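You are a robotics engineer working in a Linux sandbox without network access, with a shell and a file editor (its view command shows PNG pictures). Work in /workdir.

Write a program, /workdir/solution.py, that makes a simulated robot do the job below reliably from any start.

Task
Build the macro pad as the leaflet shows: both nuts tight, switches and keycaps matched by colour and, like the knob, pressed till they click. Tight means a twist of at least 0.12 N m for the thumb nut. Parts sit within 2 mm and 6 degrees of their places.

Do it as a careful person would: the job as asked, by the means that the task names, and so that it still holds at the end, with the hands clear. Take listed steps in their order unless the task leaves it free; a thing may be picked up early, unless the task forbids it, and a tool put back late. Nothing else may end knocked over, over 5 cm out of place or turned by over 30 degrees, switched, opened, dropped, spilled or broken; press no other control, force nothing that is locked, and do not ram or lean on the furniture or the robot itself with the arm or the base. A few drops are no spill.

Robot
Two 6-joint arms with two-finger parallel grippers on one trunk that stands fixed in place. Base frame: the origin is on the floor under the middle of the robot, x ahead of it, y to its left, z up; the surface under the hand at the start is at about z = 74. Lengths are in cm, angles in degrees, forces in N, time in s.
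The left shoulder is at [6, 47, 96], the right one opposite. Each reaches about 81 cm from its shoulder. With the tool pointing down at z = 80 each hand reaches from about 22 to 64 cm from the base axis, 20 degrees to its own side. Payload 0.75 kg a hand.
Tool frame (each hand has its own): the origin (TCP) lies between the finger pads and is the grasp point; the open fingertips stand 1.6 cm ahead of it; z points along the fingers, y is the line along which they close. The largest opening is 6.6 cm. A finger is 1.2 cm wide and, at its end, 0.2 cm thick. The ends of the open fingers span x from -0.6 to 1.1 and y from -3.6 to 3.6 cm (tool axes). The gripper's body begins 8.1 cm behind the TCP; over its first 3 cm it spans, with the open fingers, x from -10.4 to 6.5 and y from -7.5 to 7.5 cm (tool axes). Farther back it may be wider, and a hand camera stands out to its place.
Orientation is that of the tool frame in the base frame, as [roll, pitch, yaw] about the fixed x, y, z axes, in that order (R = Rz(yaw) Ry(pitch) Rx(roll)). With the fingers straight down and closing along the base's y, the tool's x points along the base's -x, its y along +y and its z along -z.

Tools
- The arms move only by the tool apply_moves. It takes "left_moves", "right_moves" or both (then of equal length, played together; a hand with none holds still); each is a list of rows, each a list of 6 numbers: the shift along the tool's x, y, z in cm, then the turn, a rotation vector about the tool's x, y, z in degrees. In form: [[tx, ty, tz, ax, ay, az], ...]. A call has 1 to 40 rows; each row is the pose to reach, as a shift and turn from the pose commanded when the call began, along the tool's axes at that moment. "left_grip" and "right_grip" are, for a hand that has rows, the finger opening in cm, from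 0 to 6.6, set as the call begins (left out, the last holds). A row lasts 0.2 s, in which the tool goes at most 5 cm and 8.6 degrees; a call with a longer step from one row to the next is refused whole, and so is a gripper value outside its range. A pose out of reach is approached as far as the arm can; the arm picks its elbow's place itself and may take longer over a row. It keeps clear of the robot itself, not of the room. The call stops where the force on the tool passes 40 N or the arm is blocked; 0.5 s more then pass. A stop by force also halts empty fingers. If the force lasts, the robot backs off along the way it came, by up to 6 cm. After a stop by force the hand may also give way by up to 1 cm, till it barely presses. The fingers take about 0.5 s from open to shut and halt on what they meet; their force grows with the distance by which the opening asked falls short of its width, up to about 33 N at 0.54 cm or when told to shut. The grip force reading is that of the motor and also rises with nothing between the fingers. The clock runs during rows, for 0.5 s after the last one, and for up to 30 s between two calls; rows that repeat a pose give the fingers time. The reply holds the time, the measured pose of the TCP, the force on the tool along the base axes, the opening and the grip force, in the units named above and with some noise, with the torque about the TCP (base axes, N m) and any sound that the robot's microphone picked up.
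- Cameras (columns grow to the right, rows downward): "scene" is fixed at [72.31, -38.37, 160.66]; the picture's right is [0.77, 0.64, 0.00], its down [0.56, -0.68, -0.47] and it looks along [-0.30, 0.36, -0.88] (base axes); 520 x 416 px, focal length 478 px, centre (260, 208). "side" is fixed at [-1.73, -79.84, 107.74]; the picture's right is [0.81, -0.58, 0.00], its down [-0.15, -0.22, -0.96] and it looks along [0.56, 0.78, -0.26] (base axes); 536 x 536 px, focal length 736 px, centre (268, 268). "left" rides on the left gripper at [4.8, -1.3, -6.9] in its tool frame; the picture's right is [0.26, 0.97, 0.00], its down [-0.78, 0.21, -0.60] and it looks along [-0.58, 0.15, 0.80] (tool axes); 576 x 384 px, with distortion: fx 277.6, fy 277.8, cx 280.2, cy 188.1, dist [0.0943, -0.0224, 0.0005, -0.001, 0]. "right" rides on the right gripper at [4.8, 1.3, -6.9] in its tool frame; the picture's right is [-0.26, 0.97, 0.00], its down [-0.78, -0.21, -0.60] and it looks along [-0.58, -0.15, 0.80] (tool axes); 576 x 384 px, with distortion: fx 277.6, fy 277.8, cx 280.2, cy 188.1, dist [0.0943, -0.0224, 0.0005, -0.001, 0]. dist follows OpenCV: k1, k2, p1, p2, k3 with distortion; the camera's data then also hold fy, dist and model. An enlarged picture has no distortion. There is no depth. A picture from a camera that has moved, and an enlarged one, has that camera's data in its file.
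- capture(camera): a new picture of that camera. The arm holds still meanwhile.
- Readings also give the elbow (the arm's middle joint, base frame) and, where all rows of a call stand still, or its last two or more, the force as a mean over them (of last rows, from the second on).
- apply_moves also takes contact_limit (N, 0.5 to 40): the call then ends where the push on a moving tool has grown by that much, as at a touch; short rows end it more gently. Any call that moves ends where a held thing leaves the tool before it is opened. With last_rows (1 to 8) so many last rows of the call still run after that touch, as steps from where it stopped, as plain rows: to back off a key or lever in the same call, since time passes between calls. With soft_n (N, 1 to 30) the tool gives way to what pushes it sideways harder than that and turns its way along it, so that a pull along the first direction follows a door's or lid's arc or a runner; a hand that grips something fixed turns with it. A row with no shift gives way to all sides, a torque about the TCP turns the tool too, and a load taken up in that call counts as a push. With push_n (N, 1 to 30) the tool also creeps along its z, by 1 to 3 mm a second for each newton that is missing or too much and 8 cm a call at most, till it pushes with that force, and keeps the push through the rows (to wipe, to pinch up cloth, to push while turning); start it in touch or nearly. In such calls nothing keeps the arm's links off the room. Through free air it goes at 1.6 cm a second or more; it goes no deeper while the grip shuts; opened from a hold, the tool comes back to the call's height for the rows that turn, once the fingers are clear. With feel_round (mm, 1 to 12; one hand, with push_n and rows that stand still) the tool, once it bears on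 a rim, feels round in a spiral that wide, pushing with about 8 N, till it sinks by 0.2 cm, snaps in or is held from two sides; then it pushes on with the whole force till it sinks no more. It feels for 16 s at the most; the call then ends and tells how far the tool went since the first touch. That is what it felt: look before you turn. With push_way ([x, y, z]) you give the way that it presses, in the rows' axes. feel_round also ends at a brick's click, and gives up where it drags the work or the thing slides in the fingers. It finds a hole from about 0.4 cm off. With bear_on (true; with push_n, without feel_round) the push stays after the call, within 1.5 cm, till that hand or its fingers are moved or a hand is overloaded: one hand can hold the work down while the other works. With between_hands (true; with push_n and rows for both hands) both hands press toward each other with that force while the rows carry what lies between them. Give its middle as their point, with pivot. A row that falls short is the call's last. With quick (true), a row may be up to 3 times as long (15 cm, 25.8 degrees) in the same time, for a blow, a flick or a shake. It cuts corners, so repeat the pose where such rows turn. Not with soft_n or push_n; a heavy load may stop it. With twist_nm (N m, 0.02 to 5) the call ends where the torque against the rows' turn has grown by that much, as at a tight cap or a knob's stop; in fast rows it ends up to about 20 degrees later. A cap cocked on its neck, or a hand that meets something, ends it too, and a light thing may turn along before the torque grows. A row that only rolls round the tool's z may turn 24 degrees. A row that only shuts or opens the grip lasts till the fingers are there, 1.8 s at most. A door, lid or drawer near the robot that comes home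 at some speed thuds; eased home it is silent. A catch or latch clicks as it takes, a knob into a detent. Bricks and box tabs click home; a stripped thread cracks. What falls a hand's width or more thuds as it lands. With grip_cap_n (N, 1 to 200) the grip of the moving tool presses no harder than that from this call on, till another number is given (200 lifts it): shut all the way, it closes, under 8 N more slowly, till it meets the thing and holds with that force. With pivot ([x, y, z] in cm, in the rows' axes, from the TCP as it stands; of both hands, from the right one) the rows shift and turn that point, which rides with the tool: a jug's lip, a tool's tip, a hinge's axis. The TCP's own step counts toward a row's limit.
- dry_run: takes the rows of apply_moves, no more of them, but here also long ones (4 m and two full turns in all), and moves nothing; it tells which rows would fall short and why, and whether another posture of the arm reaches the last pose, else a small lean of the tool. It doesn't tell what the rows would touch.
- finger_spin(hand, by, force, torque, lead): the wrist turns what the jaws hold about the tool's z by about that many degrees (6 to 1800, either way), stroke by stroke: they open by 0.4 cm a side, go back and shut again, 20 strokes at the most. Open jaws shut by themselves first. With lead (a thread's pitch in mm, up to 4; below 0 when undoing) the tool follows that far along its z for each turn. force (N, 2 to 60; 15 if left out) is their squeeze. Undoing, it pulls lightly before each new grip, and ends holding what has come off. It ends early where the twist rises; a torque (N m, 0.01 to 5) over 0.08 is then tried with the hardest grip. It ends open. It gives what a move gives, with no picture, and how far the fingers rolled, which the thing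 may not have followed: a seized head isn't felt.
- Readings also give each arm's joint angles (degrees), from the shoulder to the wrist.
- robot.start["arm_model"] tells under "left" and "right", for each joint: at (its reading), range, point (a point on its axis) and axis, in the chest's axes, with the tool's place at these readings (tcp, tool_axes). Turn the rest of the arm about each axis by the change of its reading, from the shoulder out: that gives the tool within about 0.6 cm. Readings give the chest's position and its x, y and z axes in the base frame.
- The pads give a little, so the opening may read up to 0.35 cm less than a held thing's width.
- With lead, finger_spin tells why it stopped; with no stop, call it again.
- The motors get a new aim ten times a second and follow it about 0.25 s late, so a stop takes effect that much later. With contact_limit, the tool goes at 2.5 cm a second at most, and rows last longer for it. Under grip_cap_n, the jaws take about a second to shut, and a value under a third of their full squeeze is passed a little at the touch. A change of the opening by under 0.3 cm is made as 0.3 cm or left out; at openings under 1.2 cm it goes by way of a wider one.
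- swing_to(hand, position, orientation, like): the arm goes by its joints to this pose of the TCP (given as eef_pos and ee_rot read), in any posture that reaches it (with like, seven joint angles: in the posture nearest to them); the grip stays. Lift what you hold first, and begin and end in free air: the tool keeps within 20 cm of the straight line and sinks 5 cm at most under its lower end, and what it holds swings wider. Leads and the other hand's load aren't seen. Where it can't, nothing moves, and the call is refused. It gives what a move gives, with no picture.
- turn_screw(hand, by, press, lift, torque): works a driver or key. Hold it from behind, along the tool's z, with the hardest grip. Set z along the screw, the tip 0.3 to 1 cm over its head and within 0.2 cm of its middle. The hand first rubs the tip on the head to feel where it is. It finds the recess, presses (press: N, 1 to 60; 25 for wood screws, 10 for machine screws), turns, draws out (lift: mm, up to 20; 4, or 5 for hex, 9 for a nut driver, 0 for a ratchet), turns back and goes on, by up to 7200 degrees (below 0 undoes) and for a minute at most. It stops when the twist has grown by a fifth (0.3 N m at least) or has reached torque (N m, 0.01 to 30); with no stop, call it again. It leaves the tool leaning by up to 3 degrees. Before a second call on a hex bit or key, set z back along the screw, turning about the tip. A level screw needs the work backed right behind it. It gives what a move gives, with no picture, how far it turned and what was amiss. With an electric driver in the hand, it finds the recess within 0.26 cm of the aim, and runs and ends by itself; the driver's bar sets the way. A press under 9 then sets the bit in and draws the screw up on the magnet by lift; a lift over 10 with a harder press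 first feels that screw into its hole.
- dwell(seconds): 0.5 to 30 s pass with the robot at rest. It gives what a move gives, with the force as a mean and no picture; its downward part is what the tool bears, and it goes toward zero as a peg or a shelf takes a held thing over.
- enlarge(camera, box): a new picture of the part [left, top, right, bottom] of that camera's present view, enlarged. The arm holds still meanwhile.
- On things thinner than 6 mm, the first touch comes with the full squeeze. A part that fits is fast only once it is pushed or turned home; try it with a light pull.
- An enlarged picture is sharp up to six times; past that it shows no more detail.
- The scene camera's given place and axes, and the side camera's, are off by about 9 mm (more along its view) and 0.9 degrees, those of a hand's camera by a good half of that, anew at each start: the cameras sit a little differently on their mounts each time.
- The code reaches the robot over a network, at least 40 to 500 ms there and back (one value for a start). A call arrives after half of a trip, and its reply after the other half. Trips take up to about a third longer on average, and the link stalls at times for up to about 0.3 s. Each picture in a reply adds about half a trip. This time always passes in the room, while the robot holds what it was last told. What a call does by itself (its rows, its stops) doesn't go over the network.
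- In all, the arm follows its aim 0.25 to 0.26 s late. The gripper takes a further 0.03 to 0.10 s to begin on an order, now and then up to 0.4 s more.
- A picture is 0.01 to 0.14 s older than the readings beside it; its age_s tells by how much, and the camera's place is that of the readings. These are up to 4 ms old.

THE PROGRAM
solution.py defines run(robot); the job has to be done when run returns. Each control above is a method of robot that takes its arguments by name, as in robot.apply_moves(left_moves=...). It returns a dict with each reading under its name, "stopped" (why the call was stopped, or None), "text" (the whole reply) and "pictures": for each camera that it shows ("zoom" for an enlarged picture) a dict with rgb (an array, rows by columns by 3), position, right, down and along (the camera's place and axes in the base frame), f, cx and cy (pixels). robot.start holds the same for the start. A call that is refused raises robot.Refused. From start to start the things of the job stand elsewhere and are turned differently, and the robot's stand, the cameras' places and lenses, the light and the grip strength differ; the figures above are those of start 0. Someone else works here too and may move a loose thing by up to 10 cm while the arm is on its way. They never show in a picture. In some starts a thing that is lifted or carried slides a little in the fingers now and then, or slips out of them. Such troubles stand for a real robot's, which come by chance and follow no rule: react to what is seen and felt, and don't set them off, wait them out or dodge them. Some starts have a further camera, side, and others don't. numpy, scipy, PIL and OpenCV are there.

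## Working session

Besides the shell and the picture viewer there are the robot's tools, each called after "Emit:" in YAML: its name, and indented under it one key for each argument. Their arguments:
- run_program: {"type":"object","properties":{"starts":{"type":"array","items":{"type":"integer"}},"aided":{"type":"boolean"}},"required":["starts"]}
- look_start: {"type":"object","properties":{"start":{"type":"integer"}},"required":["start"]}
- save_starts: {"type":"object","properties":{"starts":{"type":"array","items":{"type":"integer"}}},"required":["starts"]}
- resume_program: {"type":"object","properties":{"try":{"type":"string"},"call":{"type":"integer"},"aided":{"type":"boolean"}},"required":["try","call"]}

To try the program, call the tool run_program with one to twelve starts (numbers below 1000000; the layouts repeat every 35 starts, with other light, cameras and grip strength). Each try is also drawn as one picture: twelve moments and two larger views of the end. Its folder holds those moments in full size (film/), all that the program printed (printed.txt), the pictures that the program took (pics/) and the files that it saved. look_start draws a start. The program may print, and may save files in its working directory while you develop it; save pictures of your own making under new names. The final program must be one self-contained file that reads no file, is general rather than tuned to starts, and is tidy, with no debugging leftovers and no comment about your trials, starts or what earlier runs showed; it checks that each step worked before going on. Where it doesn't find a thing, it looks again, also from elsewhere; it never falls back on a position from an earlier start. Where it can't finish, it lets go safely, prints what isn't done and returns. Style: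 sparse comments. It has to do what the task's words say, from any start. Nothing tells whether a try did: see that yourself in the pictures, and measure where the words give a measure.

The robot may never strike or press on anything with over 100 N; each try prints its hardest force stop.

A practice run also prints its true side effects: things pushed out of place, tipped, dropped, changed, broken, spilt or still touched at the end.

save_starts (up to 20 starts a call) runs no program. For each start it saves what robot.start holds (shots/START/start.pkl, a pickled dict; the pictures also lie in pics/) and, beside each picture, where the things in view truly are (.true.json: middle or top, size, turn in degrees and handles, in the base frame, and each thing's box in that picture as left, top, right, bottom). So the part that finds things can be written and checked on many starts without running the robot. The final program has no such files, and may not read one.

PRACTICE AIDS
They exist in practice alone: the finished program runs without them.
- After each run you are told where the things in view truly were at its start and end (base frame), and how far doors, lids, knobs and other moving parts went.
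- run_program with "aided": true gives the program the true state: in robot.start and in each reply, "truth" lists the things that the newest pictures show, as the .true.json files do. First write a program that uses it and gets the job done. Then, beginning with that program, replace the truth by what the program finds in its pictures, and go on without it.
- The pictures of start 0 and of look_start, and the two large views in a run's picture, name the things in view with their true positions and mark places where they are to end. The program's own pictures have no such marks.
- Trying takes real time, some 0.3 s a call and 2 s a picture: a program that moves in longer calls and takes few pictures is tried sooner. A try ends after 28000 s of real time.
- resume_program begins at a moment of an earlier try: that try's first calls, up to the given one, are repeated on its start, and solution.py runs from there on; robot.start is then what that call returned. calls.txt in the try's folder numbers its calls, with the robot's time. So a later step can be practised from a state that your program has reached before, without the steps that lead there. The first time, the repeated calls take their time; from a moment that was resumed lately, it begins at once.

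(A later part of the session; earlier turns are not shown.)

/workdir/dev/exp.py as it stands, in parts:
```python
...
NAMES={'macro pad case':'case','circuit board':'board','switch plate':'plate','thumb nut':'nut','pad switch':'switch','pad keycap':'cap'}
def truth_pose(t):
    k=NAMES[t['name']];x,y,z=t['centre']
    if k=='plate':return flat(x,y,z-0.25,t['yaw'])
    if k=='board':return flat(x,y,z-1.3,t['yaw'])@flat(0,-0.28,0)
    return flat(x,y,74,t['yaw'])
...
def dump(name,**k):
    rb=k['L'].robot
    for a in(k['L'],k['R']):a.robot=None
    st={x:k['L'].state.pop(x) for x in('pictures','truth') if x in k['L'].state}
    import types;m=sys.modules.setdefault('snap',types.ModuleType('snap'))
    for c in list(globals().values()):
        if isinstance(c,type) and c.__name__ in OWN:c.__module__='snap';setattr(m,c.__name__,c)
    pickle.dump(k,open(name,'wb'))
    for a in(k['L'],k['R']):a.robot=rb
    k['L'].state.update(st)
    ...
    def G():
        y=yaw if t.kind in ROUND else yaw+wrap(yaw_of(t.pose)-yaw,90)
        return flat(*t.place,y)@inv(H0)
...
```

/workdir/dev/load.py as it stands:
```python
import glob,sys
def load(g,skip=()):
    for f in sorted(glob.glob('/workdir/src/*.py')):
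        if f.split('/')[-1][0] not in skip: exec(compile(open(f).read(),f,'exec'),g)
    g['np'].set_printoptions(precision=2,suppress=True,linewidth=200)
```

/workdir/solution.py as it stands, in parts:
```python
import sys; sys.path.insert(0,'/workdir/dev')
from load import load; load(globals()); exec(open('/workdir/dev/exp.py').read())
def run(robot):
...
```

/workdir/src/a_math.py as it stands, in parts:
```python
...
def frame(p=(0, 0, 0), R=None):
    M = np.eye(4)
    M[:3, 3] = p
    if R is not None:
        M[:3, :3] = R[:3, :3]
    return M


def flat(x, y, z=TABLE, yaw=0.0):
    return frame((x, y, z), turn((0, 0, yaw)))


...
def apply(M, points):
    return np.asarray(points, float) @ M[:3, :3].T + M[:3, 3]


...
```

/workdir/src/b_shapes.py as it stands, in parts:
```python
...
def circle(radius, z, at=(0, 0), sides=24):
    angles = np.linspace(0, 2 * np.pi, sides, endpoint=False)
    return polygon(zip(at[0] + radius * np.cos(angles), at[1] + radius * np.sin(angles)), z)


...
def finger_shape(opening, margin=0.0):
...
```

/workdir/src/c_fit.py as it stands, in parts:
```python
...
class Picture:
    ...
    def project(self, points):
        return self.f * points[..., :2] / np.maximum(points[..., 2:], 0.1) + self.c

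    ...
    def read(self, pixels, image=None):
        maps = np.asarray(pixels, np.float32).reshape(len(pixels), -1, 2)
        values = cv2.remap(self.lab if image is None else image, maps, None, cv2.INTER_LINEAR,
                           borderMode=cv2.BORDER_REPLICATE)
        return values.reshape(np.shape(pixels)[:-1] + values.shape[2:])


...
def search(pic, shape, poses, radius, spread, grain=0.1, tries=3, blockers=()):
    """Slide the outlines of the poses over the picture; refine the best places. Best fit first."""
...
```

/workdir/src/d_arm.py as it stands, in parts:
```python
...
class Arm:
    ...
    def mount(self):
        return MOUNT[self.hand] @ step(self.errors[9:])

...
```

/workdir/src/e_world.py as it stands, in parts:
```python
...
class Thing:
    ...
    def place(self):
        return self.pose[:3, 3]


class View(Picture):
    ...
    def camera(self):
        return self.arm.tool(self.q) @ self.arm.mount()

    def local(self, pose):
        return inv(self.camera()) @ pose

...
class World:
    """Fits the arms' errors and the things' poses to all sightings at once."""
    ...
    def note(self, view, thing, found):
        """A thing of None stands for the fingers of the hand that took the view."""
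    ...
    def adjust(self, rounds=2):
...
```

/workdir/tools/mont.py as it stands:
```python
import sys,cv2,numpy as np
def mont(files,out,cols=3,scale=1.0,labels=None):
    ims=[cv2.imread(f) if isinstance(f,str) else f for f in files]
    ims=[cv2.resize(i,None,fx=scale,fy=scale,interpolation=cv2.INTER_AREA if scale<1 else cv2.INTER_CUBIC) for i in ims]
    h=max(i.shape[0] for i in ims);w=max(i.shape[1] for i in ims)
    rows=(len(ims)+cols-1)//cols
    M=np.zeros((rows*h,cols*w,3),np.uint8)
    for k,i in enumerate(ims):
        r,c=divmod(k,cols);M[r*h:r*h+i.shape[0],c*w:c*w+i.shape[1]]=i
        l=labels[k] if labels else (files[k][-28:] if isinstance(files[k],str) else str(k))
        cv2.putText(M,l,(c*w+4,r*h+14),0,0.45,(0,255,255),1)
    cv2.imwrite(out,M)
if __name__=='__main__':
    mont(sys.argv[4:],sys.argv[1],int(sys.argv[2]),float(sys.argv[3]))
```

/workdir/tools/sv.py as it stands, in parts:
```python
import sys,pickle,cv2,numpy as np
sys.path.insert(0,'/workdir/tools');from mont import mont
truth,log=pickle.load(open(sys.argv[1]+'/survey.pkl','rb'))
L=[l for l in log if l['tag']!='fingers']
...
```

View /workdir/view/m.png

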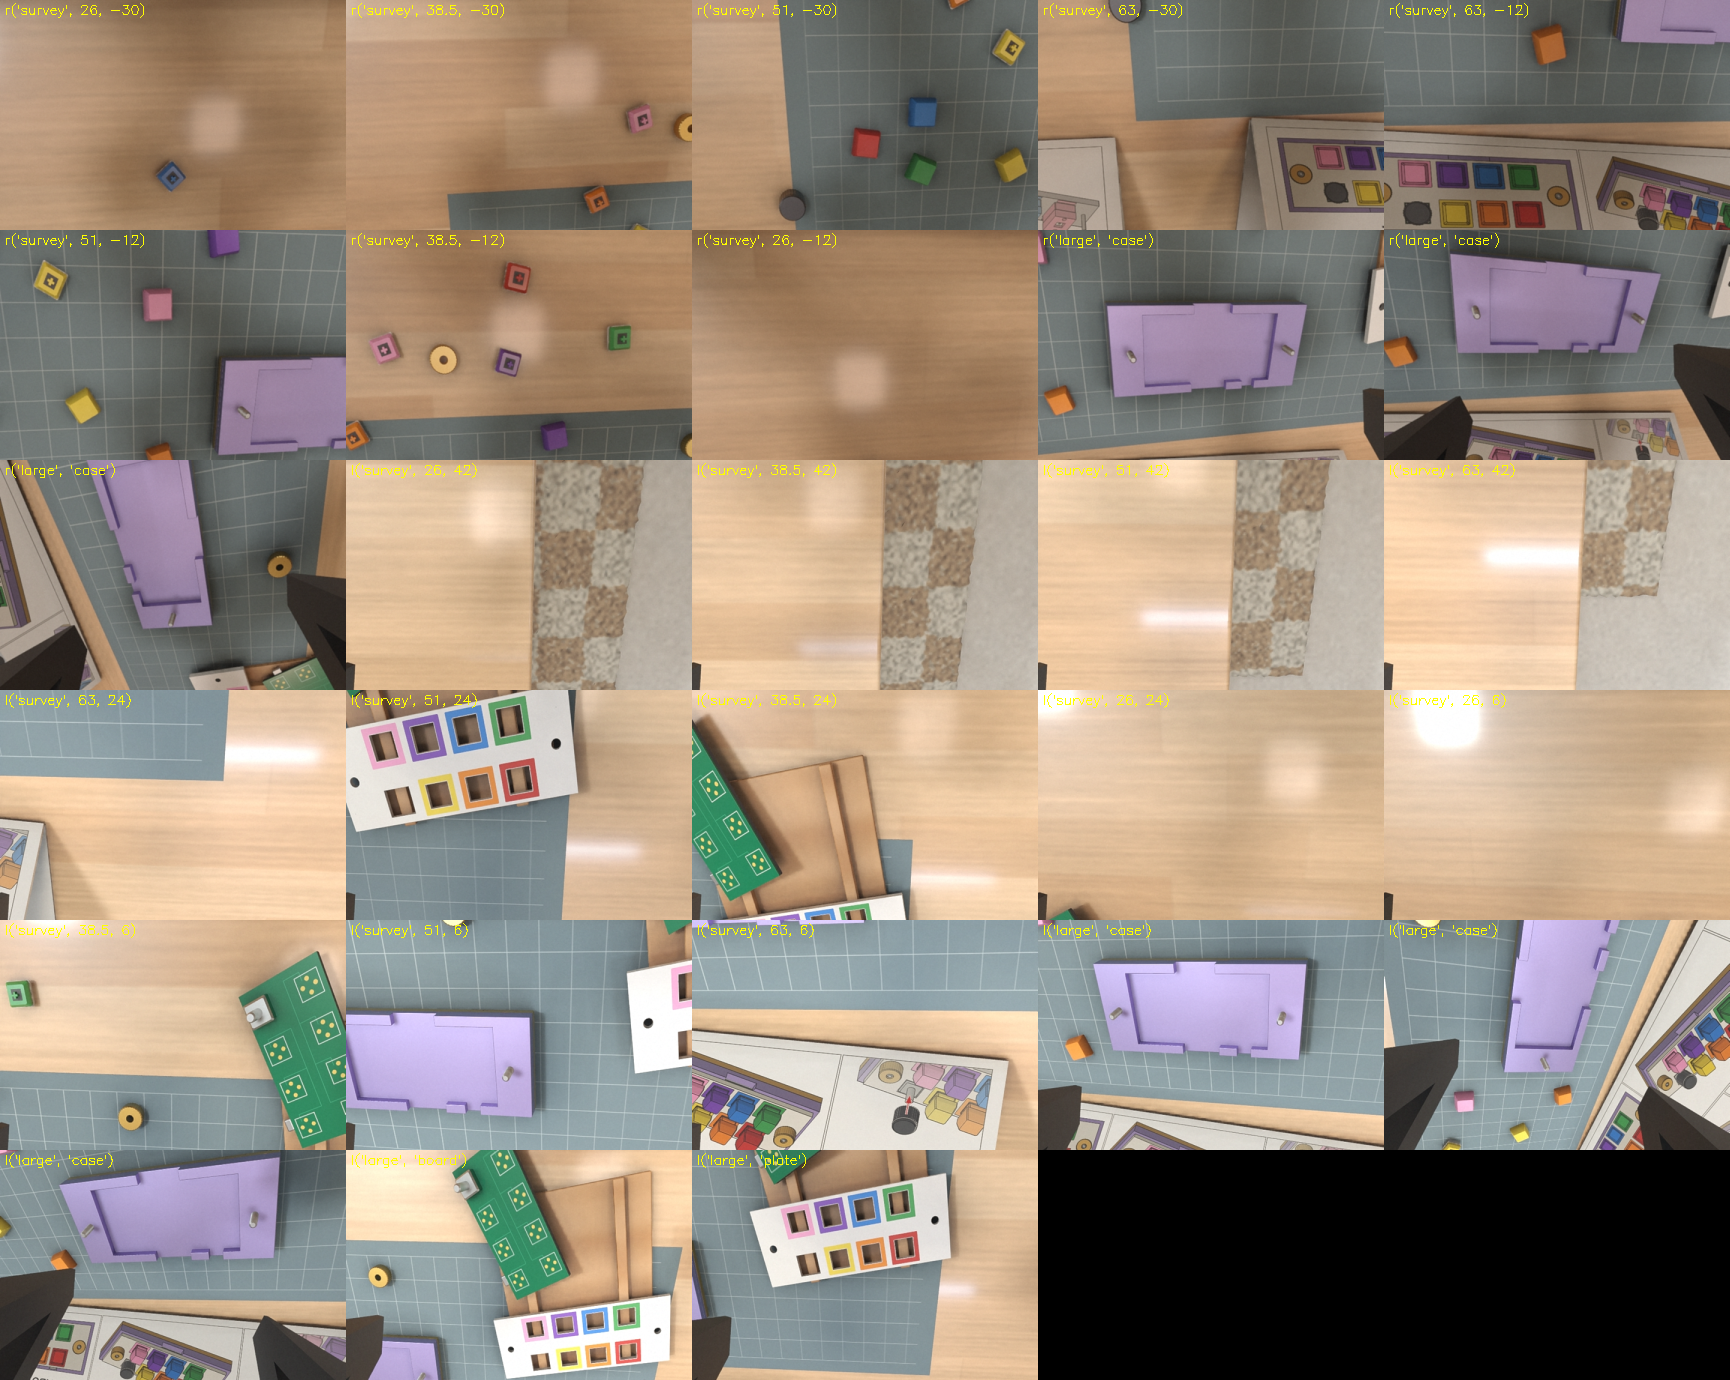

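Emit:
run_program:
  starts: [36,37,39,40,41,42,43,44,45,46,47,48]
  aided: true

```text
start 36: the program ran to its end; ended at 112 s after 70 calls; force stops 0; side effects: none; picture: runs/027_start36/film.png
truly, at the start (base frame, cm): macro pad case middle [46.1, 14.9, 75.6], turned -92.0 degrees; circuit board middle [38.8, 38.8, 76.3], turned 58.0 degrees; switch plate middle [47.7, 45.8, 75.5], turned -53.0 degrees; thumb nut middle [51.2, 29.0, 74.5], turned -119.0 degrees; thumb nut middle [31.7, 26.9, 74.5], turned -142.0 degrees; pad switch middle [32.2, 21.7, 74.8], turned -150.0 degrees; pad switch middle [36.3, 8.2, 74.8], turned -160.0 degrees; pad switch middle [23.3, 2.1, 74.8], turned 102.0 degrees; pad switch middle [29.5, 2.0, 74.8], turned -113.0 degrees; pad switch middle [36.2, 3.6, 74.8], turned -64.0 degrees; pad switch middle [43.4, 0.3, 74.8], turned -108.0 degrees; pad switch middle [43.0, -9.4, 74.8], turned -73.0 degrees; pad keycap middle [48.6, 4.1, 74.6], turned -168.0 degrees; pad keycap middle [41.6, -3.3, 74.6], turned -102.0 degrees; pad keycap middle [50.6, -6.3, 74.6], turned 174.0 degrees; pad keycap middle [45.5, -18.2, 74.6], turned -83.0 degrees
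truly, at the end (base frame, cm): macro pad case middle [46.1, 14.9, 75.6], turned -92.0 degrees; circuit board middle [38.8, 38.8, 76.3], turned 58.0 degrees; switch plate middle [47.7, 45.8, 75.5], turned -53.0 degrees; thumb nut middle [51.2, 29.0, 74.5], turned -119.0 degrees; thumb nut middle [31.7, 26.9, 74.5], turned -142.0 degrees; pad switch middle [32.2, 21.7, 74.8], turned -150.0 degrees; pad switch middle [36.3, 8.2, 74.8], turned -160.0 degrees; pad switch middle [23.3, 2.1, 74.8], turned 102.0 degrees; pad switch middle [29.5, 2.0, 74.8], turned -113.0 degrees; pad switch middle [36.2, 3.6, 74.8], turned -64.0 degrees; pad switch middle [43.4, 0.3, 74.8], turned -108.0 degrees; pad switch middle [43.0, -9.4, 74.8], turned -73.0 degrees; pad keycap middle [48.6, 4.1, 74.6], turned -168.0 degrees; pad keycap middle [41.6, -3.3, 74.6], turned -102.0 degrees; pad keycap middle [50.6, -6.3, 74.6], turned 174.0 degrees; pad keycap middle [45.5, -18.2, 74.6], turned -83.0 degrees

start 37: the program ran to its end; ended at 113 s after 70 calls; force stops 0; side effects: none; picture: runs/027_start37/film.png
truly, at the start (base frame, cm): macro pad case middle [51.9, 11.2, 75.6], turned -91.0 degrees; circuit board middle [30.7, 8.7, 75.3], turned 61.0 degrees; switch plate middle [54.0, 28.3, 75.5], turned -92.0 degrees; thumb nut middle [41.6, 16.7, 74.5], turned 96.0 degrees; thumb nut middle [42.9, 9.4, 74.5], turned -58.0 degrees; pad switch middle [40.1, 2.6, 74.8], turned -173.0 degrees; pad switch middle [36.2, -4.4, 74.8], turned 39.0 degrees; pad switch middle [30.8, -1.3, 74.8], turned -119.0 degrees; pad switch middle [28.6, -10.7, 74.8], turned -52.0 degrees; pad switch middle [44.2, 5.3, 74.8], turned 153.0 degrees; pad switch middle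 [44.1, 1.0, 74.8], turned -111.0 degrees; pad switch middle [41.9, -8.3, 74.8], turned -87.0 degrees; pad keycap middle [43.6, -3.0, 74.6], turned -89.0 degrees; pad keycap middle [45.8, -10.6, 74.6], turned -177.0 degrees; pad keycap middle [42.9, -14.2, 74.6], turned -78.0 degrees; pad keycap middle [38.2, -8.9, 74.6], turned -98.0 degrees
truly, at the end (base frame, cm): macro pad case middle [51.9, 11.2, 75.6], turned -91.0 degrees; circuit board middle [30.7, 8.7, 75.3], turned 61.0 degrees; switch plate middle [54.0, 28.3, 75.5], turned -92.0 degrees; thumb nut middle [41.6, 16.7, 74.5], turned 96.0 degrees; thumb nut middle [42.9, 9.4, 74.5], turned -58.0 degrees; pad switch middle [40.1, 2.6, 74.8], turned -173.0 degrees; pad switch middle [36.2, -4.4, 74.8], turned 39.0 degrees; pad switch middle [30.8, -1.3, 74.8], turned -119.0 degrees; pad switch middle [28.6, -10.7, 74.8], turned -52.0 degrees; pad switch middle [44.2, 5.3, 74.8], turned 153.0 degrees; pad switch middle [44.1, 1.0, 74.8], turned -111.0 degrees; pad switch middle [41.9, -8.3, 74.8], turned -87.0 degrees; pad keycap middle [43.6, -3.0, 74.6], turned -89.0 degrees; pad keycap middle [45.8, -10.6, 74.6], turned -177.0 degrees; pad keycap middle [42.9, -14.2, 74.6], turned -78.0 degrees; pad keycap middle [38.2, -8.9, 74.6], turned -98.0 degrees

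start 39: the program ran to its end; ended at 100 s after 70 calls; force stops 0; side effects: none; picture: runs/027_start39/film.png
truly, at the start (base frame, cm): macro pad case middle [51.9, 19.6, 75.6], turned -110.0 degrees; circuit board middle [33.5, 33.4, 75.3], turned 172.0 degrees; switch plate middle [51.0, 38.3, 75.5], turned -85.0 degrees; thumb nut middle [42.6, 21.2, 74.5], turned -180.0 degrees; thumb nut middle [43.0, 13.5, 74.5], turned -38.0 degrees; pad switch middle [35.7, 8.8, 74.8], turned -103.0 degrees; pad switch middle [38.6, 2.2, 74.8], turned -118.0 degrees; pad switch middle [31.4, -8.9, 74.8], turned 126.0 degrees; pad switch middle [40.0, -5.2, 74.8], turned 57.0 degrees; pad switch middle [50.7, 6.1, 74.8], turned 63.0 degrees; pad switch middle [48.3, 2.6, 74.8], turned -102.0 degrees; pad switch middle [43.4, -2.4, 74.8], turned 94.0 degrees; pad keycap middle [55.3, 4.5, 74.6], turned -103.0 degrees; pad keycap middle [53.6, 0.8, 74.6], turned -94.0 degrees; pad keycap middle [62.3, -5.5, 74.6], turned -66.0 degrees; pad keycap middle [51.4, -14.5, 74.6], turned 124.0 degrees
truly, at the end (base frame, cm): macro pad case middle [51.9, 19.6, 75.6], turned -110.0 degrees; circuit board middle [33.5, 33.4, 75.3], turned 172.0 degrees; switch plate middle [51.0, 38.3, 75.5], turned -85.0 degrees; thumb nut middle [42.6, 21.2, 74.5], turned -180.0 degrees; thumb nut middle [43.0, 13.5, 74.5], turned -38.0 degrees; pad switch middle [35.7, 8.8, 74.8], turned -103.0 degrees; pad switch middle [38.6, 2.2, 74.8], turned -118.0 degrees; pad switch middle [31.4, -8.9, 74.8], turned 126.0 degrees; pad switch middle [40.0, -5.2, 74.8], turned 57.0 degrees; pad switch middle [50.7, 6.1, 74.8], turned 63.0 degrees; pad switch middle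 [48.3, 2.6, 74.8], turned -102.0 degrees; pad switch middle [43.4, -2.4, 74.8], turned 94.0 degrees; pad keycap middle [55.3, 4.5, 74.6], turned -103.0 degrees; pad keycap middle [53.6, 0.8, 74.6], turned -94.0 degrees; pad keycap middle [62.3, -5.5, 74.6], turned -66.0 degrees; pad keycap middle [51.4, -14.5, 74.6], turned 124.0 degrees

start 40: the program ran to its end; ended at 106 s after 70 calls; force stops 0; side effects: none; picture: runs/027_start40/film.png
truly, at the start (base frame, cm): macro pad case middle [44.4, 3.0, 75.6], turned -99.0 degrees; circuit board middle [34.0, 9.4, 75.3], turned -108.0 degrees; switch plate middle [47.7, 29.0, 75.5], turned -77.0 degrees; thumb nut middle [44.3, 14.6, 74.5], turned 47.0 degrees; thumb nut middle [38.6, -8.3, 74.5], turned -85.0 degrees; pad switch middle [26.6, -2.2, 74.8], turned 75.0 degrees; pad switch middle [31.6, -9.3, 74.8], turned -97.0 degrees; pad switch middle [29.0, -14.6, 74.8], turned -56.0 degrees; pad switch middle [41.2, -16.8, 74.8], turned 26.0 degrees; pad switch middle [30.8, -3.6, 74.8], turned 57.0 degrees; pad switch middle [54.7, -8.7, 74.8], turned -115.0 degrees; pad switch middle [35.6, -17.0, 74.8], turned -95.0 degrees; pad keycap middle [36.7, -4.1, 74.6], turned -4.0 degrees; pad keycap middle [47.0, -8.7, 74.6], turned -103.0 degrees; pad keycap middle [41.5, -23.3, 74.6], turned -75.0 degrees; pad keycap middle [48.9, -22.3, 74.6], turned 11.0 degrees
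truly, at the end (base frame, cm): macro pad case middle [44.4, 3.0, 75.6], turned -99.0 degrees; circuit board middle [34.0, 9.4, 75.3], turned -108.0 degrees; switch plate middle [47.7, 29.0, 75.5], turned -77.0 degrees; thumb nut middle [44.3, 14.6, 74.5], turned 47.0 degrees; thumb nut middle [38.6, -8.3, 74.5], turned -85.0 degrees; pad switch middle [26.6, -2.2, 74.8], turned 75.0 degrees; pad switch middle [31.6, -9.3, 74.8], turned -97.0 degrees; pad switch middle [29.0, -14.6, 74.8], turned -56.0 degrees; pad switch middle [41.2, -16.8, 74.8], turned 26.0 degrees; pad switch middle [30.8, -3.6, 74.8], turned 57.0 degrees; pad switch middle [54.7, -8.7, 74.8], turned -115.0 degrees; pad switch middle [35.6, -17.0, 74.8], turned -95.0 degrees; pad keycap middle [36.7, -4.1, 74.6], turned -4.0 degrees; pad keycap middle [47.0, -8.7, 74.6], turned -103.0 degrees; pad keycap middle [41.5, -23.3, 74.6], turned -75.0 degrees; pad keycap middle [48.9, -22.3, 74.6], turned 11.0 degrees

start 41: the program ran to its end; ended at 92 s after 70 calls; force stops 0; side effects: none; picture: runs/027_start41/film.png
truly, at the start (base frame, cm): macro pad case middle [54.9, 13.4, 75.6], turned -105.0 degrees; circuit board middle [40.5, 3.4, 75.3], turned 0.0 degrees; switch plate middle [48.9, 33.9, 75.5], turned -70.0 degrees; thumb nut middle [38.8, 20.1, 74.5], turned 65.0 degrees; thumb nut middle [43.8, 10.5, 74.5], turned -8.0 degrees; pad switch middle [27.9, 3.6, 74.8], turned 44.0 degrees; pad switch middle [32.1, 1.6, 74.8], turned 101.0 degrees; pad switch middle [27.5, -1.1, 74.8], turned 49.0 degrees; pad switch middle [45.6, -12.5, 74.8], turned 19.0 degrees; pad switch middle [43.0, -2.2, 74.8], turned -89.0 degrees; pad switch middle [50.3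, -4.1, 74.8], turned -76.0 degrees; pad switch middle [50.9, -9.5, 74.8], turned -88.0 degrees; pad keycap middle [53.1, 1.6, 74.6], turned -45.0 degrees; pad keycap middle [49.2, 1.8, 74.6], turned -67.0 degrees; pad keycap middle [45.8, -7.8, 74.6], turned 142.0 degrees; pad keycap middle [46.8, -21.9, 74.6], turned 85.0 degrees
truly, at the end (base frame, cm): macro pad case middle [54.9, 13.4, 75.6], turned -105.0 degrees; circuit board middle [40.5, 3.4, 75.3], turned 0.0 degrees; switch plate middle [48.9, 33.9, 75.5], turned -70.0 degrees; thumb nut middle [38.8, 20.1, 74.5], turned 65.0 degrees; thumb nut middle [43.8, 10.5, 74.5], turned -8.0 degrees; pad switch middle [27.9, 3.6, 74.8], turned 44.0 degrees; pad switch middle [32.1, 1.6, 74.8], turned 101.0 degrees; pad switch middle [27.5, -1.1, 74.8], turned 49.0 degrees; pad switch middle [45.6, -12.5, 74.8], turned 19.0 degrees; pad switch middle [43.0, -2.2, 74.8], turned -89.0 degrees; pad switch middle [50.3, -4.1, 74.8], turned -76.0 degrees; pad switch middle [50.9, -9.5, 74.8], turned -88.0 degrees; pad keycap middle [53.1, 1.6, 74.6], turned -45.0 degrees; pad keycap middle [49.2, 1.8, 74.6], turned -67.0 degrees; pad keycap middle [45.8, -7.8, 74.6], turned 142.0 degrees; pad keycap middle [46.8, -21.9, 74.6], turned 85.0 degrees

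start 42: the program ran to its end; ended at 98 s after 70 calls; force stops 0; side effects: none; picture: runs/027_start42/film.png
truly, at the start (base frame, cm): macro pad case middle [52.7, 7.8, 75.6], turned -95.0 degrees; circuit board middle [40.5, 16.4, 75.3], turned 23.0 degrees; switch plate middle [53.3, 30.8, 75.5], turned -81.0 degrees; thumb nut middle [43.8, 2.7, 74.5], turned 91.0 degrees; thumb nut middle [44.4, -3.2, 74.5], turned -28.0 degrees; pad switch middle [38.0, 2.9, 74.8], turned 93.0 degrees; pad switch middle [40.7, -4.8, 74.8], turned -2.0 degrees; pad switch middle [34.3, -5.9, 74.8], turned -89.0 degrees; pad switch middle [39.8, -28.3, 74.8], turned 158.0 degrees; pad switch middle [59.3, 4.6, 74.8], turned -67.0 degrees; pad switch middle [50.0, -3.9, 74.8], turned -92.0 degrees; pad switch middle [41.9, -8.6, 74.8], turned -42.0 degrees; pad keycap middle [46.5, -9.1, 74.6], turned -78.0 degrees; pad keycap middle [53.4, -7.7, 74.6], turned -55.0 degrees; pad keycap middle [47.8, -18.0, 74.6], turned -113.0 degrees; pad keycap middle [56.0, -15.9, 74.6], turned 26.0 degrees
truly, at the end (base frame, cm): macro pad case middle [52.7, 7.8, 75.6], turned -95.0 degrees; circuit board middle [40.5, 16.4, 75.3], turned 23.0 degrees; switch plate middle [53.3, 30.8, 75.5], turned -81.0 degrees; thumb nut middle [43.8, 2.7, 74.5], turned 91.0 degrees; thumb nut middle [44.4, -3.2, 74.5], turned -28.0 degrees; pad switch middle [38.0, 2.9, 74.8], turned 93.0 degrees; pad switch middle [40.7, -4.8, 74.8], turned -2.0 degrees; pad switch middle [34.3, -5.9, 74.8], turned -89.0 degrees; pad switch middle [39.8, -28.3, 74.8], turned 158.0 degrees; pad switch middle [59.3, 4.6, 74.8], turned -67.0 degrees; pad switch middle [50.0, -3.9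, 74.8], turned -92.0 degrees; pad switch middle [41.9, -8.6, 74.8], turned -42.0 degrees; pad keycap middle [46.5, -9.1, 74.6], turned -78.0 degrees; pad keycap middle [53.4, -7.7, 74.6], turned -55.0 degrees; pad keycap middle [47.8, -18.0, 74.6], turned -113.0 degrees; pad keycap middle [56.0, -15.9, 74.6], turned 26.0 degrees

start 43: the program ran to its end; ended at 98 s after 70 calls; force stops 0; side effects: none; picture: runs/027_start43/film.png
truly, at the start (base frame, cm): macro pad case middle [48.8, 15.9, 75.6], turned -104.0 degrees; circuit board middle [37.0, 16.1, 75.9], turned -99.0 degrees; switch plate middle [44.7, 34.0, 75.5], turned -88.0 degrees; thumb nut middle [35.2, 21.2, 74.5], turned 47.0 degrees; thumb nut middle [35.2, 3.7, 74.5], turned -76.0 degrees; pad switch middle [40.5, 2.1, 74.8], turned -111.0 degrees; pad switch middle [23.1, -1.7, 74.8], turned -13.0 degrees; pad switch middle [37.3, -12.6, 74.8], turned 3.0 degrees; pad switch middle [31.9, -17.5, 74.8], turned 0.0 degrees; pad switch middle [40.7, 7.7, 74.8], turned -70.0 degrees; pad switch middle [37.5, -2.5, 74.8], turned -91.0 degrees; pad switch middle [42.4, -2.6, 74.8], turned -47.0 degrees; pad keycap middle [46.9, -0.6, 74.6], turned 139.0 degrees; pad keycap middle [42.3, -9.2, 74.6], turned -87.0 degrees; pad keycap middle [51.2, -11.1, 74.6], turned -108.0 degrees; pad keycap middle [54.7, -22.5, 74.6], turned 151.0 degrees
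truly, at the end (base frame, cm): macro pad case middle [48.8, 15.9, 75.6], turned -104.0 degrees; circuit board middle [37.0, 16.1, 75.9], turned -99.0 degrees; switch plate middle [44.7, 34.0, 75.5], turned -88.0 degrees; thumb nut middle [35.2, 21.2, 74.5], turned 47.0 degrees; thumb nut middle [35.2, 3.7, 74.5], turned -76.0 degrees; pad switch middle [40.5, 2.1, 74.8], turned -111.0 degrees; pad switch middle [23.1, -1.7, 74.8], turned -13.0 degrees; pad switch middle [37.3, -12.6, 74.8], turned 3.0 degrees; pad switch middle [31.9, -17.5, 74.8], turned 0.0 degrees; pad switch middle [40.7, 7.7, 74.8], turned -70.0 degrees; pad switch middle [37.5, -2.5, 74.8], turned -91.0 degrees; pad switch middle [42.4, -2.6, 74.8], turned -47.0 degrees; pad keycap middle [46.9, -0.6, 74.6], turned 139.0 degrees; pad keycap middle [42.3, -9.2, 74.6], turned -87.0 degrees; pad keycap middle [51.2, -11.1, 74.6], turned -108.0 degrees; pad keycap middle [54.7, -22.5, 74.6], turned 151.0 degrees

start 44: the program ran to its end; ended at 94 s after 70 calls; force stops 0; side effects: none; picture: runs/027_start44/film.png
truly, at the start (base frame, cm): macro pad case middle [45.2, 9.4, 75.6], turned -93.0 degrees; circuit board middle [29.7, 7.2, 75.3], turned 111.0 degrees; switch plate middle [51.9, 28.8, 75.5], turned -85.0 degrees; thumb nut middle [35.1, 24.6, 74.5], turned 125.0 degrees; thumb nut middle [36.5, 17.4, 74.5], turned 55.0 degrees; pad switch middle [42.6, -1.8, 74.8], turned -7.0 degrees; pad switch middle [38.7, -9.7, 74.8], turned -99.0 degrees; pad switch middle [23.9, -6.4, 74.8], turned -143.0 degrees; pad switch middle [25.1, -11.7, 74.8], turned 126.0 degrees; pad switch middle [55.6, -3.3, 74.8], turned -6.0 degrees; pad switch middle [33.6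, -7.6, 74.8], turned -77.0 degrees; pad switch middle [39.1, -17.5, 74.8], turned 7.0 degrees; pad keycap middle [38.0, 0.7, 74.6], turned 42.0 degrees; pad keycap middle [50.1, -3.8, 74.6], turned 90.0 degrees; pad keycap middle [44.6, -16.3, 74.6], turned -110.0 degrees; pad keycap middle [54.9, -22.8, 74.6], turned -71.0 degrees
truly, at the end (base frame, cm): macro pad case middle [45.2, 9.4, 75.6], turned -93.0 degrees; circuit board middle [29.7, 7.2, 75.3], turned 111.0 degrees; switch plate middle [51.9, 28.8, 75.5], turned -85.0 degrees; thumb nut middle [35.1, 24.6, 74.5], turned 125.0 degrees; thumb nut middle [36.5, 17.4, 74.5], turned 55.0 degrees; pad switch middle [42.6, -1.8, 74.8], turned -7.0 degrees; pad switch middle [38.7, -9.7, 74.8], turned -99.0 degrees; pad switch middle [23.9, -6.4, 74.8], turned -143.0 degrees; pad switch middle [25.1, -11.7, 74.8], turned 126.0 degrees; pad switch middle [55.6, -3.3, 74.8], turned -6.0 degrees; pad switch middle [33.6, -7.6, 74.8], turned -77.0 degrees; pad switch middle [39.1, -17.5, 74.8], turned 7.0 degrees; pad keycap middle [38.0, 0.7, 74.6], turned 42.0 degrees; pad keycap middle [50.1, -3.8, 74.6], turned 90.0 degrees; pad keycap middle [44.6, -16.3, 74.6], turned -110.0 degrees; pad keycap middle [54.9, -22.8, 74.6], turned -71.0 degrees

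start 45: the program ran to its end; ended at 93 s after 70 calls; force stops 0; side effects: none; picture: runs/027_start45/film.png
truly, at the start (base frame, cm): macro pad case middle [48.6, 20.9, 75.6], turned -83.0 degrees; circuit board middle [37.1, 43.2, 76.5], turned 30.0 degrees; switch plate middle [46.5, 43.4, 75.5], turned -72.0 degrees; thumb nut middle [36.4, 19.9, 74.5], turned 148.0 degrees; thumb nut middle [31.5, 22.8, 74.5], turned -73.0 degrees; pad switch middle [26.8, 13.4, 74.8], turned -143.0 degrees; pad switch middle [44.6, -8.8, 74.8], turned 147.0 degrees; pad switch middle [40.7, -4.0, 74.8], turned -94.0 degrees; pad switch middle [41.9, -12.9, 74.8], turned -122.0 degrees; pad switch middle [39.5, 6.3, 74.8], turned 128.0 degrees; pad switch middle [32.7, 3.3, 74.8], turned -57.0 degrees; pad switch middle [44.9, 4.6, 74.8], turned -81.0 degrees; pad keycap middle [40.1, 10.6, 74.6], turned -116.0 degrees; pad keycap middle [46.2, 8.7, 74.6], turned -81.0 degrees; pad keycap middle [38.3, 0.1, 74.6], turned -128.0 degrees; pad keycap middle [51.0, -6.6, 74.6], turned -125.0 degrees
truly, at the end (base frame, cm): macro pad case middle [48.6, 20.9, 75.6], turned -83.0 degrees; circuit board middle [37.1, 43.2, 76.5], turned 30.0 degrees; switch plate middle [46.5, 43.4, 75.5], turned -72.0 degrees; thumb nut middle [36.4, 19.9, 74.5], turned 148.0 degrees; thumb nut middle [31.5, 22.8, 74.5], turned -73.0 degrees; pad switch middle [26.8, 13.4, 74.8], turned -143.0 degrees; pad switch middle [44.6, -8.8, 74.8], turned 147.0 degrees; pad switch middle [40.7, -4.0, 74.8], turned -94.0 degrees; pad switch middle [41.9, -12.9, 74.8], turned -122.0 degrees; pad switch middle [39.5, 6.3, 74.8], turned 128.0 degrees; pad switch middle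 [32.7, 3.3, 74.8], turned -57.0 degrees; pad switch middle [44.9, 4.6, 74.8], turned -81.0 degrees; pad keycap middle [40.1, 10.6, 74.6], turned -116.0 degrees; pad keycap middle [46.2, 8.7, 74.6], turned -81.0 degrees; pad keycap middle [38.3, 0.1, 74.6], turned -128.0 degrees; pad keycap middle [51.0, -6.6, 74.6], turned -125.0 degrees

start 46: the program ran to its end; ended at 115 s after 70 calls; force stops 0; side effects: none; picture: runs/027_start46/film.png
truly, at the start (base frame, cm): macro pad case middle [52.4, 13.8, 75.6], turned -162.0 degrees; circuit board middle [45.5, 36.6, 76.1], turned -55.0 degrees; switch plate middle [54.5, 31.6, 75.5], turned -67.0 degrees; thumb nut middle [33.7, 15.8, 74.5], turned 158.0 degrees; thumb nut middle [31.2, 4.8, 74.5], turned 60.0 degrees; pad switch middle [39.6, 4.3, 74.8], turned -177.0 degrees; pad switch middle [40.3, -10.1, 74.8], turned 7.0 degrees; pad switch middle [44.4, -8.9, 74.8], turned -84.0 degrees; pad switch middle [40.6, -28.4, 74.8], turned 169.0 degrees; pad switch middle [54.5, 0.6, 74.8], turned -71.0 degrees; pad switch middle [45.9, -3.6, 74.8], turned -115.0 degrees; pad switch middle [48.0, -17.7, 74.8], turned -75.0 degrees; pad keycap middle [48.2, 4.1, 74.6], turned -93.0 degrees; pad keycap middle [59.1, 0.5, 74.6], turned -24.0 degrees; pad keycap middle [45.7, -12.5, 74.6], turned -78.0 degrees; pad keycap middle [55.0, -30.5, 74.6], turned -37.0 degrees
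truly, at the end (base frame, cm): macro pad case middle [52.4, 13.8, 75.6], turned -162.0 degrees; circuit board middle [45.5, 36.6, 76.1], turned -55.0 degrees; switch plate middle [54.5, 31.6, 75.5], turned -67.0 degrees; thumb nut middle [33.7, 15.8, 74.5], turned 158.0 degrees; thumb nut middle [31.2, 4.8, 74.5], turned 60.0 degrees; pad switch middle [39.6, 4.3, 74.8], turned -177.0 degrees; pad switch middle [40.3, -10.1, 74.8], turned 7.0 degrees; pad switch middle [44.4, -8.9, 74.8], turned -84.0 degrees; pad switch middle [40.6, -28.4, 74.8], turned 169.0 degrees; pad switch middle [54.5, 0.6, 74.8], turned -71.0 degrees; pad switch middle [45.9, -3.6, 74.8], turned -115.0 degrees; pad switch middle [48.0, -17.7, 74.8], turned -75.0 degrees; pad keycap middle [48.2, 4.1, 74.6], turned -93.0 degrees; pad keycap middle [59.1, 0.5, 74.6], turned -24.0 degrees; pad keycap middle [45.7, -12.5, 74.6], turned -78.0 degrees; pad keycap middle [55.0, -30.5, 74.6], turned -37.0 degrees

start 47: the program ran to its end; ended at 97 s after 70 calls; force stops 0; side effects: none; picture: runs/027_start47/film.png
truly, at the start (base frame, cm): macro pad case middle [53.8, 10.6, 75.6], turned 90.0 degrees; circuit board middle [37.2, 24.4, 75.3], turned -135.0 degrees; switch plate middle [56.3, 28.5, 75.5], turned -90.0 degrees; thumb nut middle [47.1, 7.4, 74.5], turned 124.0 degrees; thumb nut middle [38.2, 6.8, 74.5], turned 93.0 degrees; pad switch middle [41.9, 9.0, 74.8], turned -131.0 degrees; pad switch middle [31.3, -5.1, 74.8], turned -96.0 degrees; pad switch middle [44.4, -8.5, 74.8], turned 69.0 degrees; pad switch middle [39.5, -22.5, 74.8], turned -38.0 degrees; pad switch middle [38.9, -1.5, 74.8], turned -156.0 degrees; pad switch middle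 [43.3, -13.5, 74.8], turned -103.0 degrees; pad switch middle [46.0, -20.5, 74.8], turned -144.0 degrees; pad keycap middle [51.7, -1.0, 74.6], turned -70.0 degrees; pad keycap middle [51.5, -7.1, 74.6], turned -104.0 degrees; pad keycap middle [54.8, -16.2, 74.6], turned -125.0 degrees; pad keycap middle [60.9, -18.4, 74.6], turned -119.0 degrees
truly, at the end (base frame, cm): macro pad case middle [53.8, 10.6, 75.6], turned 90.0 degrees; circuit board middle [37.2, 24.4, 75.3], turned -135.0 degrees; switch plate middle [56.3, 28.5, 75.5], turned -90.0 degrees; thumb nut middle [47.1, 7.4, 74.5], turned 124.0 degrees; thumb nut middle [38.2, 6.8, 74.5], turned 93.0 degrees; pad switch middle [41.9, 9.0, 74.8], turned -131.0 degrees; pad switch middle [31.3, -5.1, 74.8], turned -96.0 degrees; pad switch middle [44.4, -8.5, 74.8], turned 69.0 degrees; pad switch middle [39.5, -22.5, 74.8], turned -38.0 degrees; pad switch middle [38.9, -1.5, 74.8], turned -156.0 degrees; pad switch middle [43.3, -13.5, 74.8], turned -103.0 degrees; pad switch middle [46.0, -20.5, 74.8], turned -144.0 degrees; pad keycap middle [51.7, -1.0, 74.6], turned -70.0 degrees; pad keycap middle [51.5, -7.1, 74.6], turned -104.0 degrees; pad keycap middle [54.8, -16.2, 74.6], turned -125.0 degrees; pad keycap middle [60.9, -18.4, 74.6], turned -119.0 degrees

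start 48: the program ran to its end; ended at 93 s after 70 calls; force stops 0; side effects: none; picture: runs/027_start48/film.png
truly, at the start (base frame, cm): macro pad case middle [52.6, 12.8, 75.6], turned -85.0 degrees; circuit board middle [38.4, 23.9, 75.3], turned -78.0 degrees; switch plate middle [54.0, 33.0, 75.5], turned -97.0 degrees; thumb nut middle [44.0, 11.3, 74.5], turned -20.0 degrees; thumb nut middle [32.4, 15.2, 74.5], turned -146.0 degrees; pad switch middle [36.6, 12.9, 74.8], turned -159.0 degrees; pad switch middle [41.2, -2.5, 74.8], turned -18.0 degrees; pad switch middle [40.6, -14.2, 74.8], turned -87.0 degrees; pad switch middle [37.8, -9.0, 74.8], turned -62.0 degrees; pad switch middle [35.9, 5.5, 74.8], turned -1.0 degrees; pad switch middle [41.0, 3.4, 74.8], turned 109.0 degrees; pad switch middle [46.6, -14.6, 74.8], turned -40.0 degrees; pad keycap middle [53.9, -0.7, 74.6], turned 152.0 degrees; pad keycap middle [53.2, -5.5, 74.6], turned -109.0 degrees; pad keycap middle [49.0, -0.7, 74.6], turned -116.0 degrees; pad keycap middle [55.6, -20.4, 74.6], turned -146.0 degrees
truly, at the end (base frame, cm): macro pad case middle [52.6, 12.8, 75.6], turned -85.0 degrees; circuit board middle [38.4, 23.9, 75.3], turned -78.0 degrees; switch plate middle [54.0, 33.0, 75.5], turned -97.0 degrees; thumb nut middle [44.0, 11.3, 74.5], turned -20.0 degrees; thumb nut middle [32.4, 15.2, 74.5], turned -146.0 degrees; pad switch middle [36.6, 12.9, 74.8], turned -159.0 degrees; pad switch middle [41.2, -2.5, 74.8], turned -18.0 degrees; pad switch middle [40.6, -14.2, 74.8], turned -87.0 degrees; pad switch middle [37.8, -9.0, 74.8], turned -62.0 degrees; pad switch middle [35.9, 5.5, 74.8], turned -1.0 degrees; pad switch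 middle [41.0, 3.4, 74.8], turned 109.0 degrees; pad switch middle [46.6, -14.6, 74.8], turned -40.0 degrees; pad keycap middle [53.9, -0.7, 74.6], turned 152.0 degrees; pad keycap middle [53.2, -5.5, 74.6], turned -109.0 degrees; pad keycap middle [49.0, -0.7, 74.6], turned -116.0 degrees; pad keycap middle [55.6, -20.4, 74.6], turned -146.0 degrees
```

```bash
cd /workdir
cp solution.py dev/survey_rec.py
cat > dev/replay.py <<'E'
# offline replay of survey recordings; exec after load + exp
import glob
class Rec(View):
    def __init__(s,arm,l):
        Picture.__init__(s,dict(rgb=cv2.imdecode(l['png'],1),f=l['f'],cx=l['cx'],cy=l['cy']))
        s.arm,s.q,s.opening,s.tag=arm,l['q'],l['opening'],l['tag']
        s.blockers=[(finger_shape(s.opening,0.06),inv(arm.mount()))]
RUNS=sorted(glob.glob('/workdir/runs/02[67]_*'))
def replay(d,cal=True):
    truth,log=pickle.load(open(d+'/survey.pkl','rb'))
    st={'pictures':{'left':None,'right':None}};A={h:Arm(None,st,h) for h in('left','right')};w=World(list(A.values()))
    for l in log:
        if l['tag']!='fingers':continue
        arm=A[l['hand']];v=Rec(arm,l);v.blockers=[];sh=finger_shape(v.opening);P=inv(arm.mount())
        if v.opening>4: f=search(v,sh,[frame(P[:3,3]*k,P) for k in(0.85,0.9,0.95,1,1.05,1.1,1.15)],1.5,(.5,.5,.5,.6,.6,.6),0.07)[0]
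        else: f=fit(v,sh,P,(.3,.3,.3,.6,.6,.6),0.2)
        w.note(v,None,f);w.adjust(3)
    V=[Rec(A[l['hand']],l) for l in log if l['tag']!='fingers']
    T=[Thing(NAMES[t['name']],truth_pose(t)) for t in truth]
    if cal:
        for t in T[:3:2]:t.spread=np.array([.1,.1,.03,.2,.2,1]) if t.kind=='case' else np.array([.1,.1,.1,2,2,1])
        for v in V:
            if v.tag[0]=='large' and v.tag[1]!='board':
                t=T[0] if v.tag[1]=='case' else T[2];P=v.local(t.pose)
                f=search(v,t.shape,[frame(P[:3,3]*k,P)@flat(0,0,0,a) for k in(.95,1,1.05) for a in(-5,0,5)],4,(2,2,2,4,4,5),0.15)[0]
                if f.score>0.5:w.note(v,t,f);w.adjust(3)
    return w,A,V,T
def mosaic(V,px=8,z=74.0):
    xs=np.arange(75,12,-1/px);ys=np.arange(55,-45,-1/px);G=np.stack([*np.meshgrid(xs,ys,indexing='ij'),np.full((len(xs),len(ys)),z)],-1)
    out=np.zeros(G.shape,np.uint8);best=np.full(G.shape[:2],9.)
    for v in V:
        u=v.project(apply(inv(v.camera()),G));d=np.abs(u/v.size*2-1).max(-1);m=(d<1)&(d<best)
        out[m]=cv2.remap(v.rgb,u.astype(np.float32),None,cv2.INTER_LINEAR)[m];best[m]=d[m]
    return out[...,::-1].copy()
E
cat > tools/mos.py <<'E'
import sys; sys.path.insert(0,'/workdir/dev');sys.path.insert(0,'/workdir/tools')
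from load import load; load(globals()); exec(open('/workdir/dev/exp.py').read());exec(open('/workdir/dev/replay.py').read())
from mont import mont
ims=[]
for d in RUNS:
    w,A,V,T=replay(d);im=mosaic([v for v in V if v.tag[0]=='survey'],6)
    for t in T:cv2.circle(im,(int((55-t.place[1])*6),int((75-t.place[0])*6)),1,(255,255,255),-1)
    ims.append(im);pickle.dump({h:a.errors for h,a in A.items()},open(d+'/cal.pkl','wb'))
mont(ims,'view/m.png',3,1,[d[-11:] for d in RUNS])
E
time python tools/mos.py
```

```text
real	0m15.626s
user	0m15.970s
sys	0m0.289s
```

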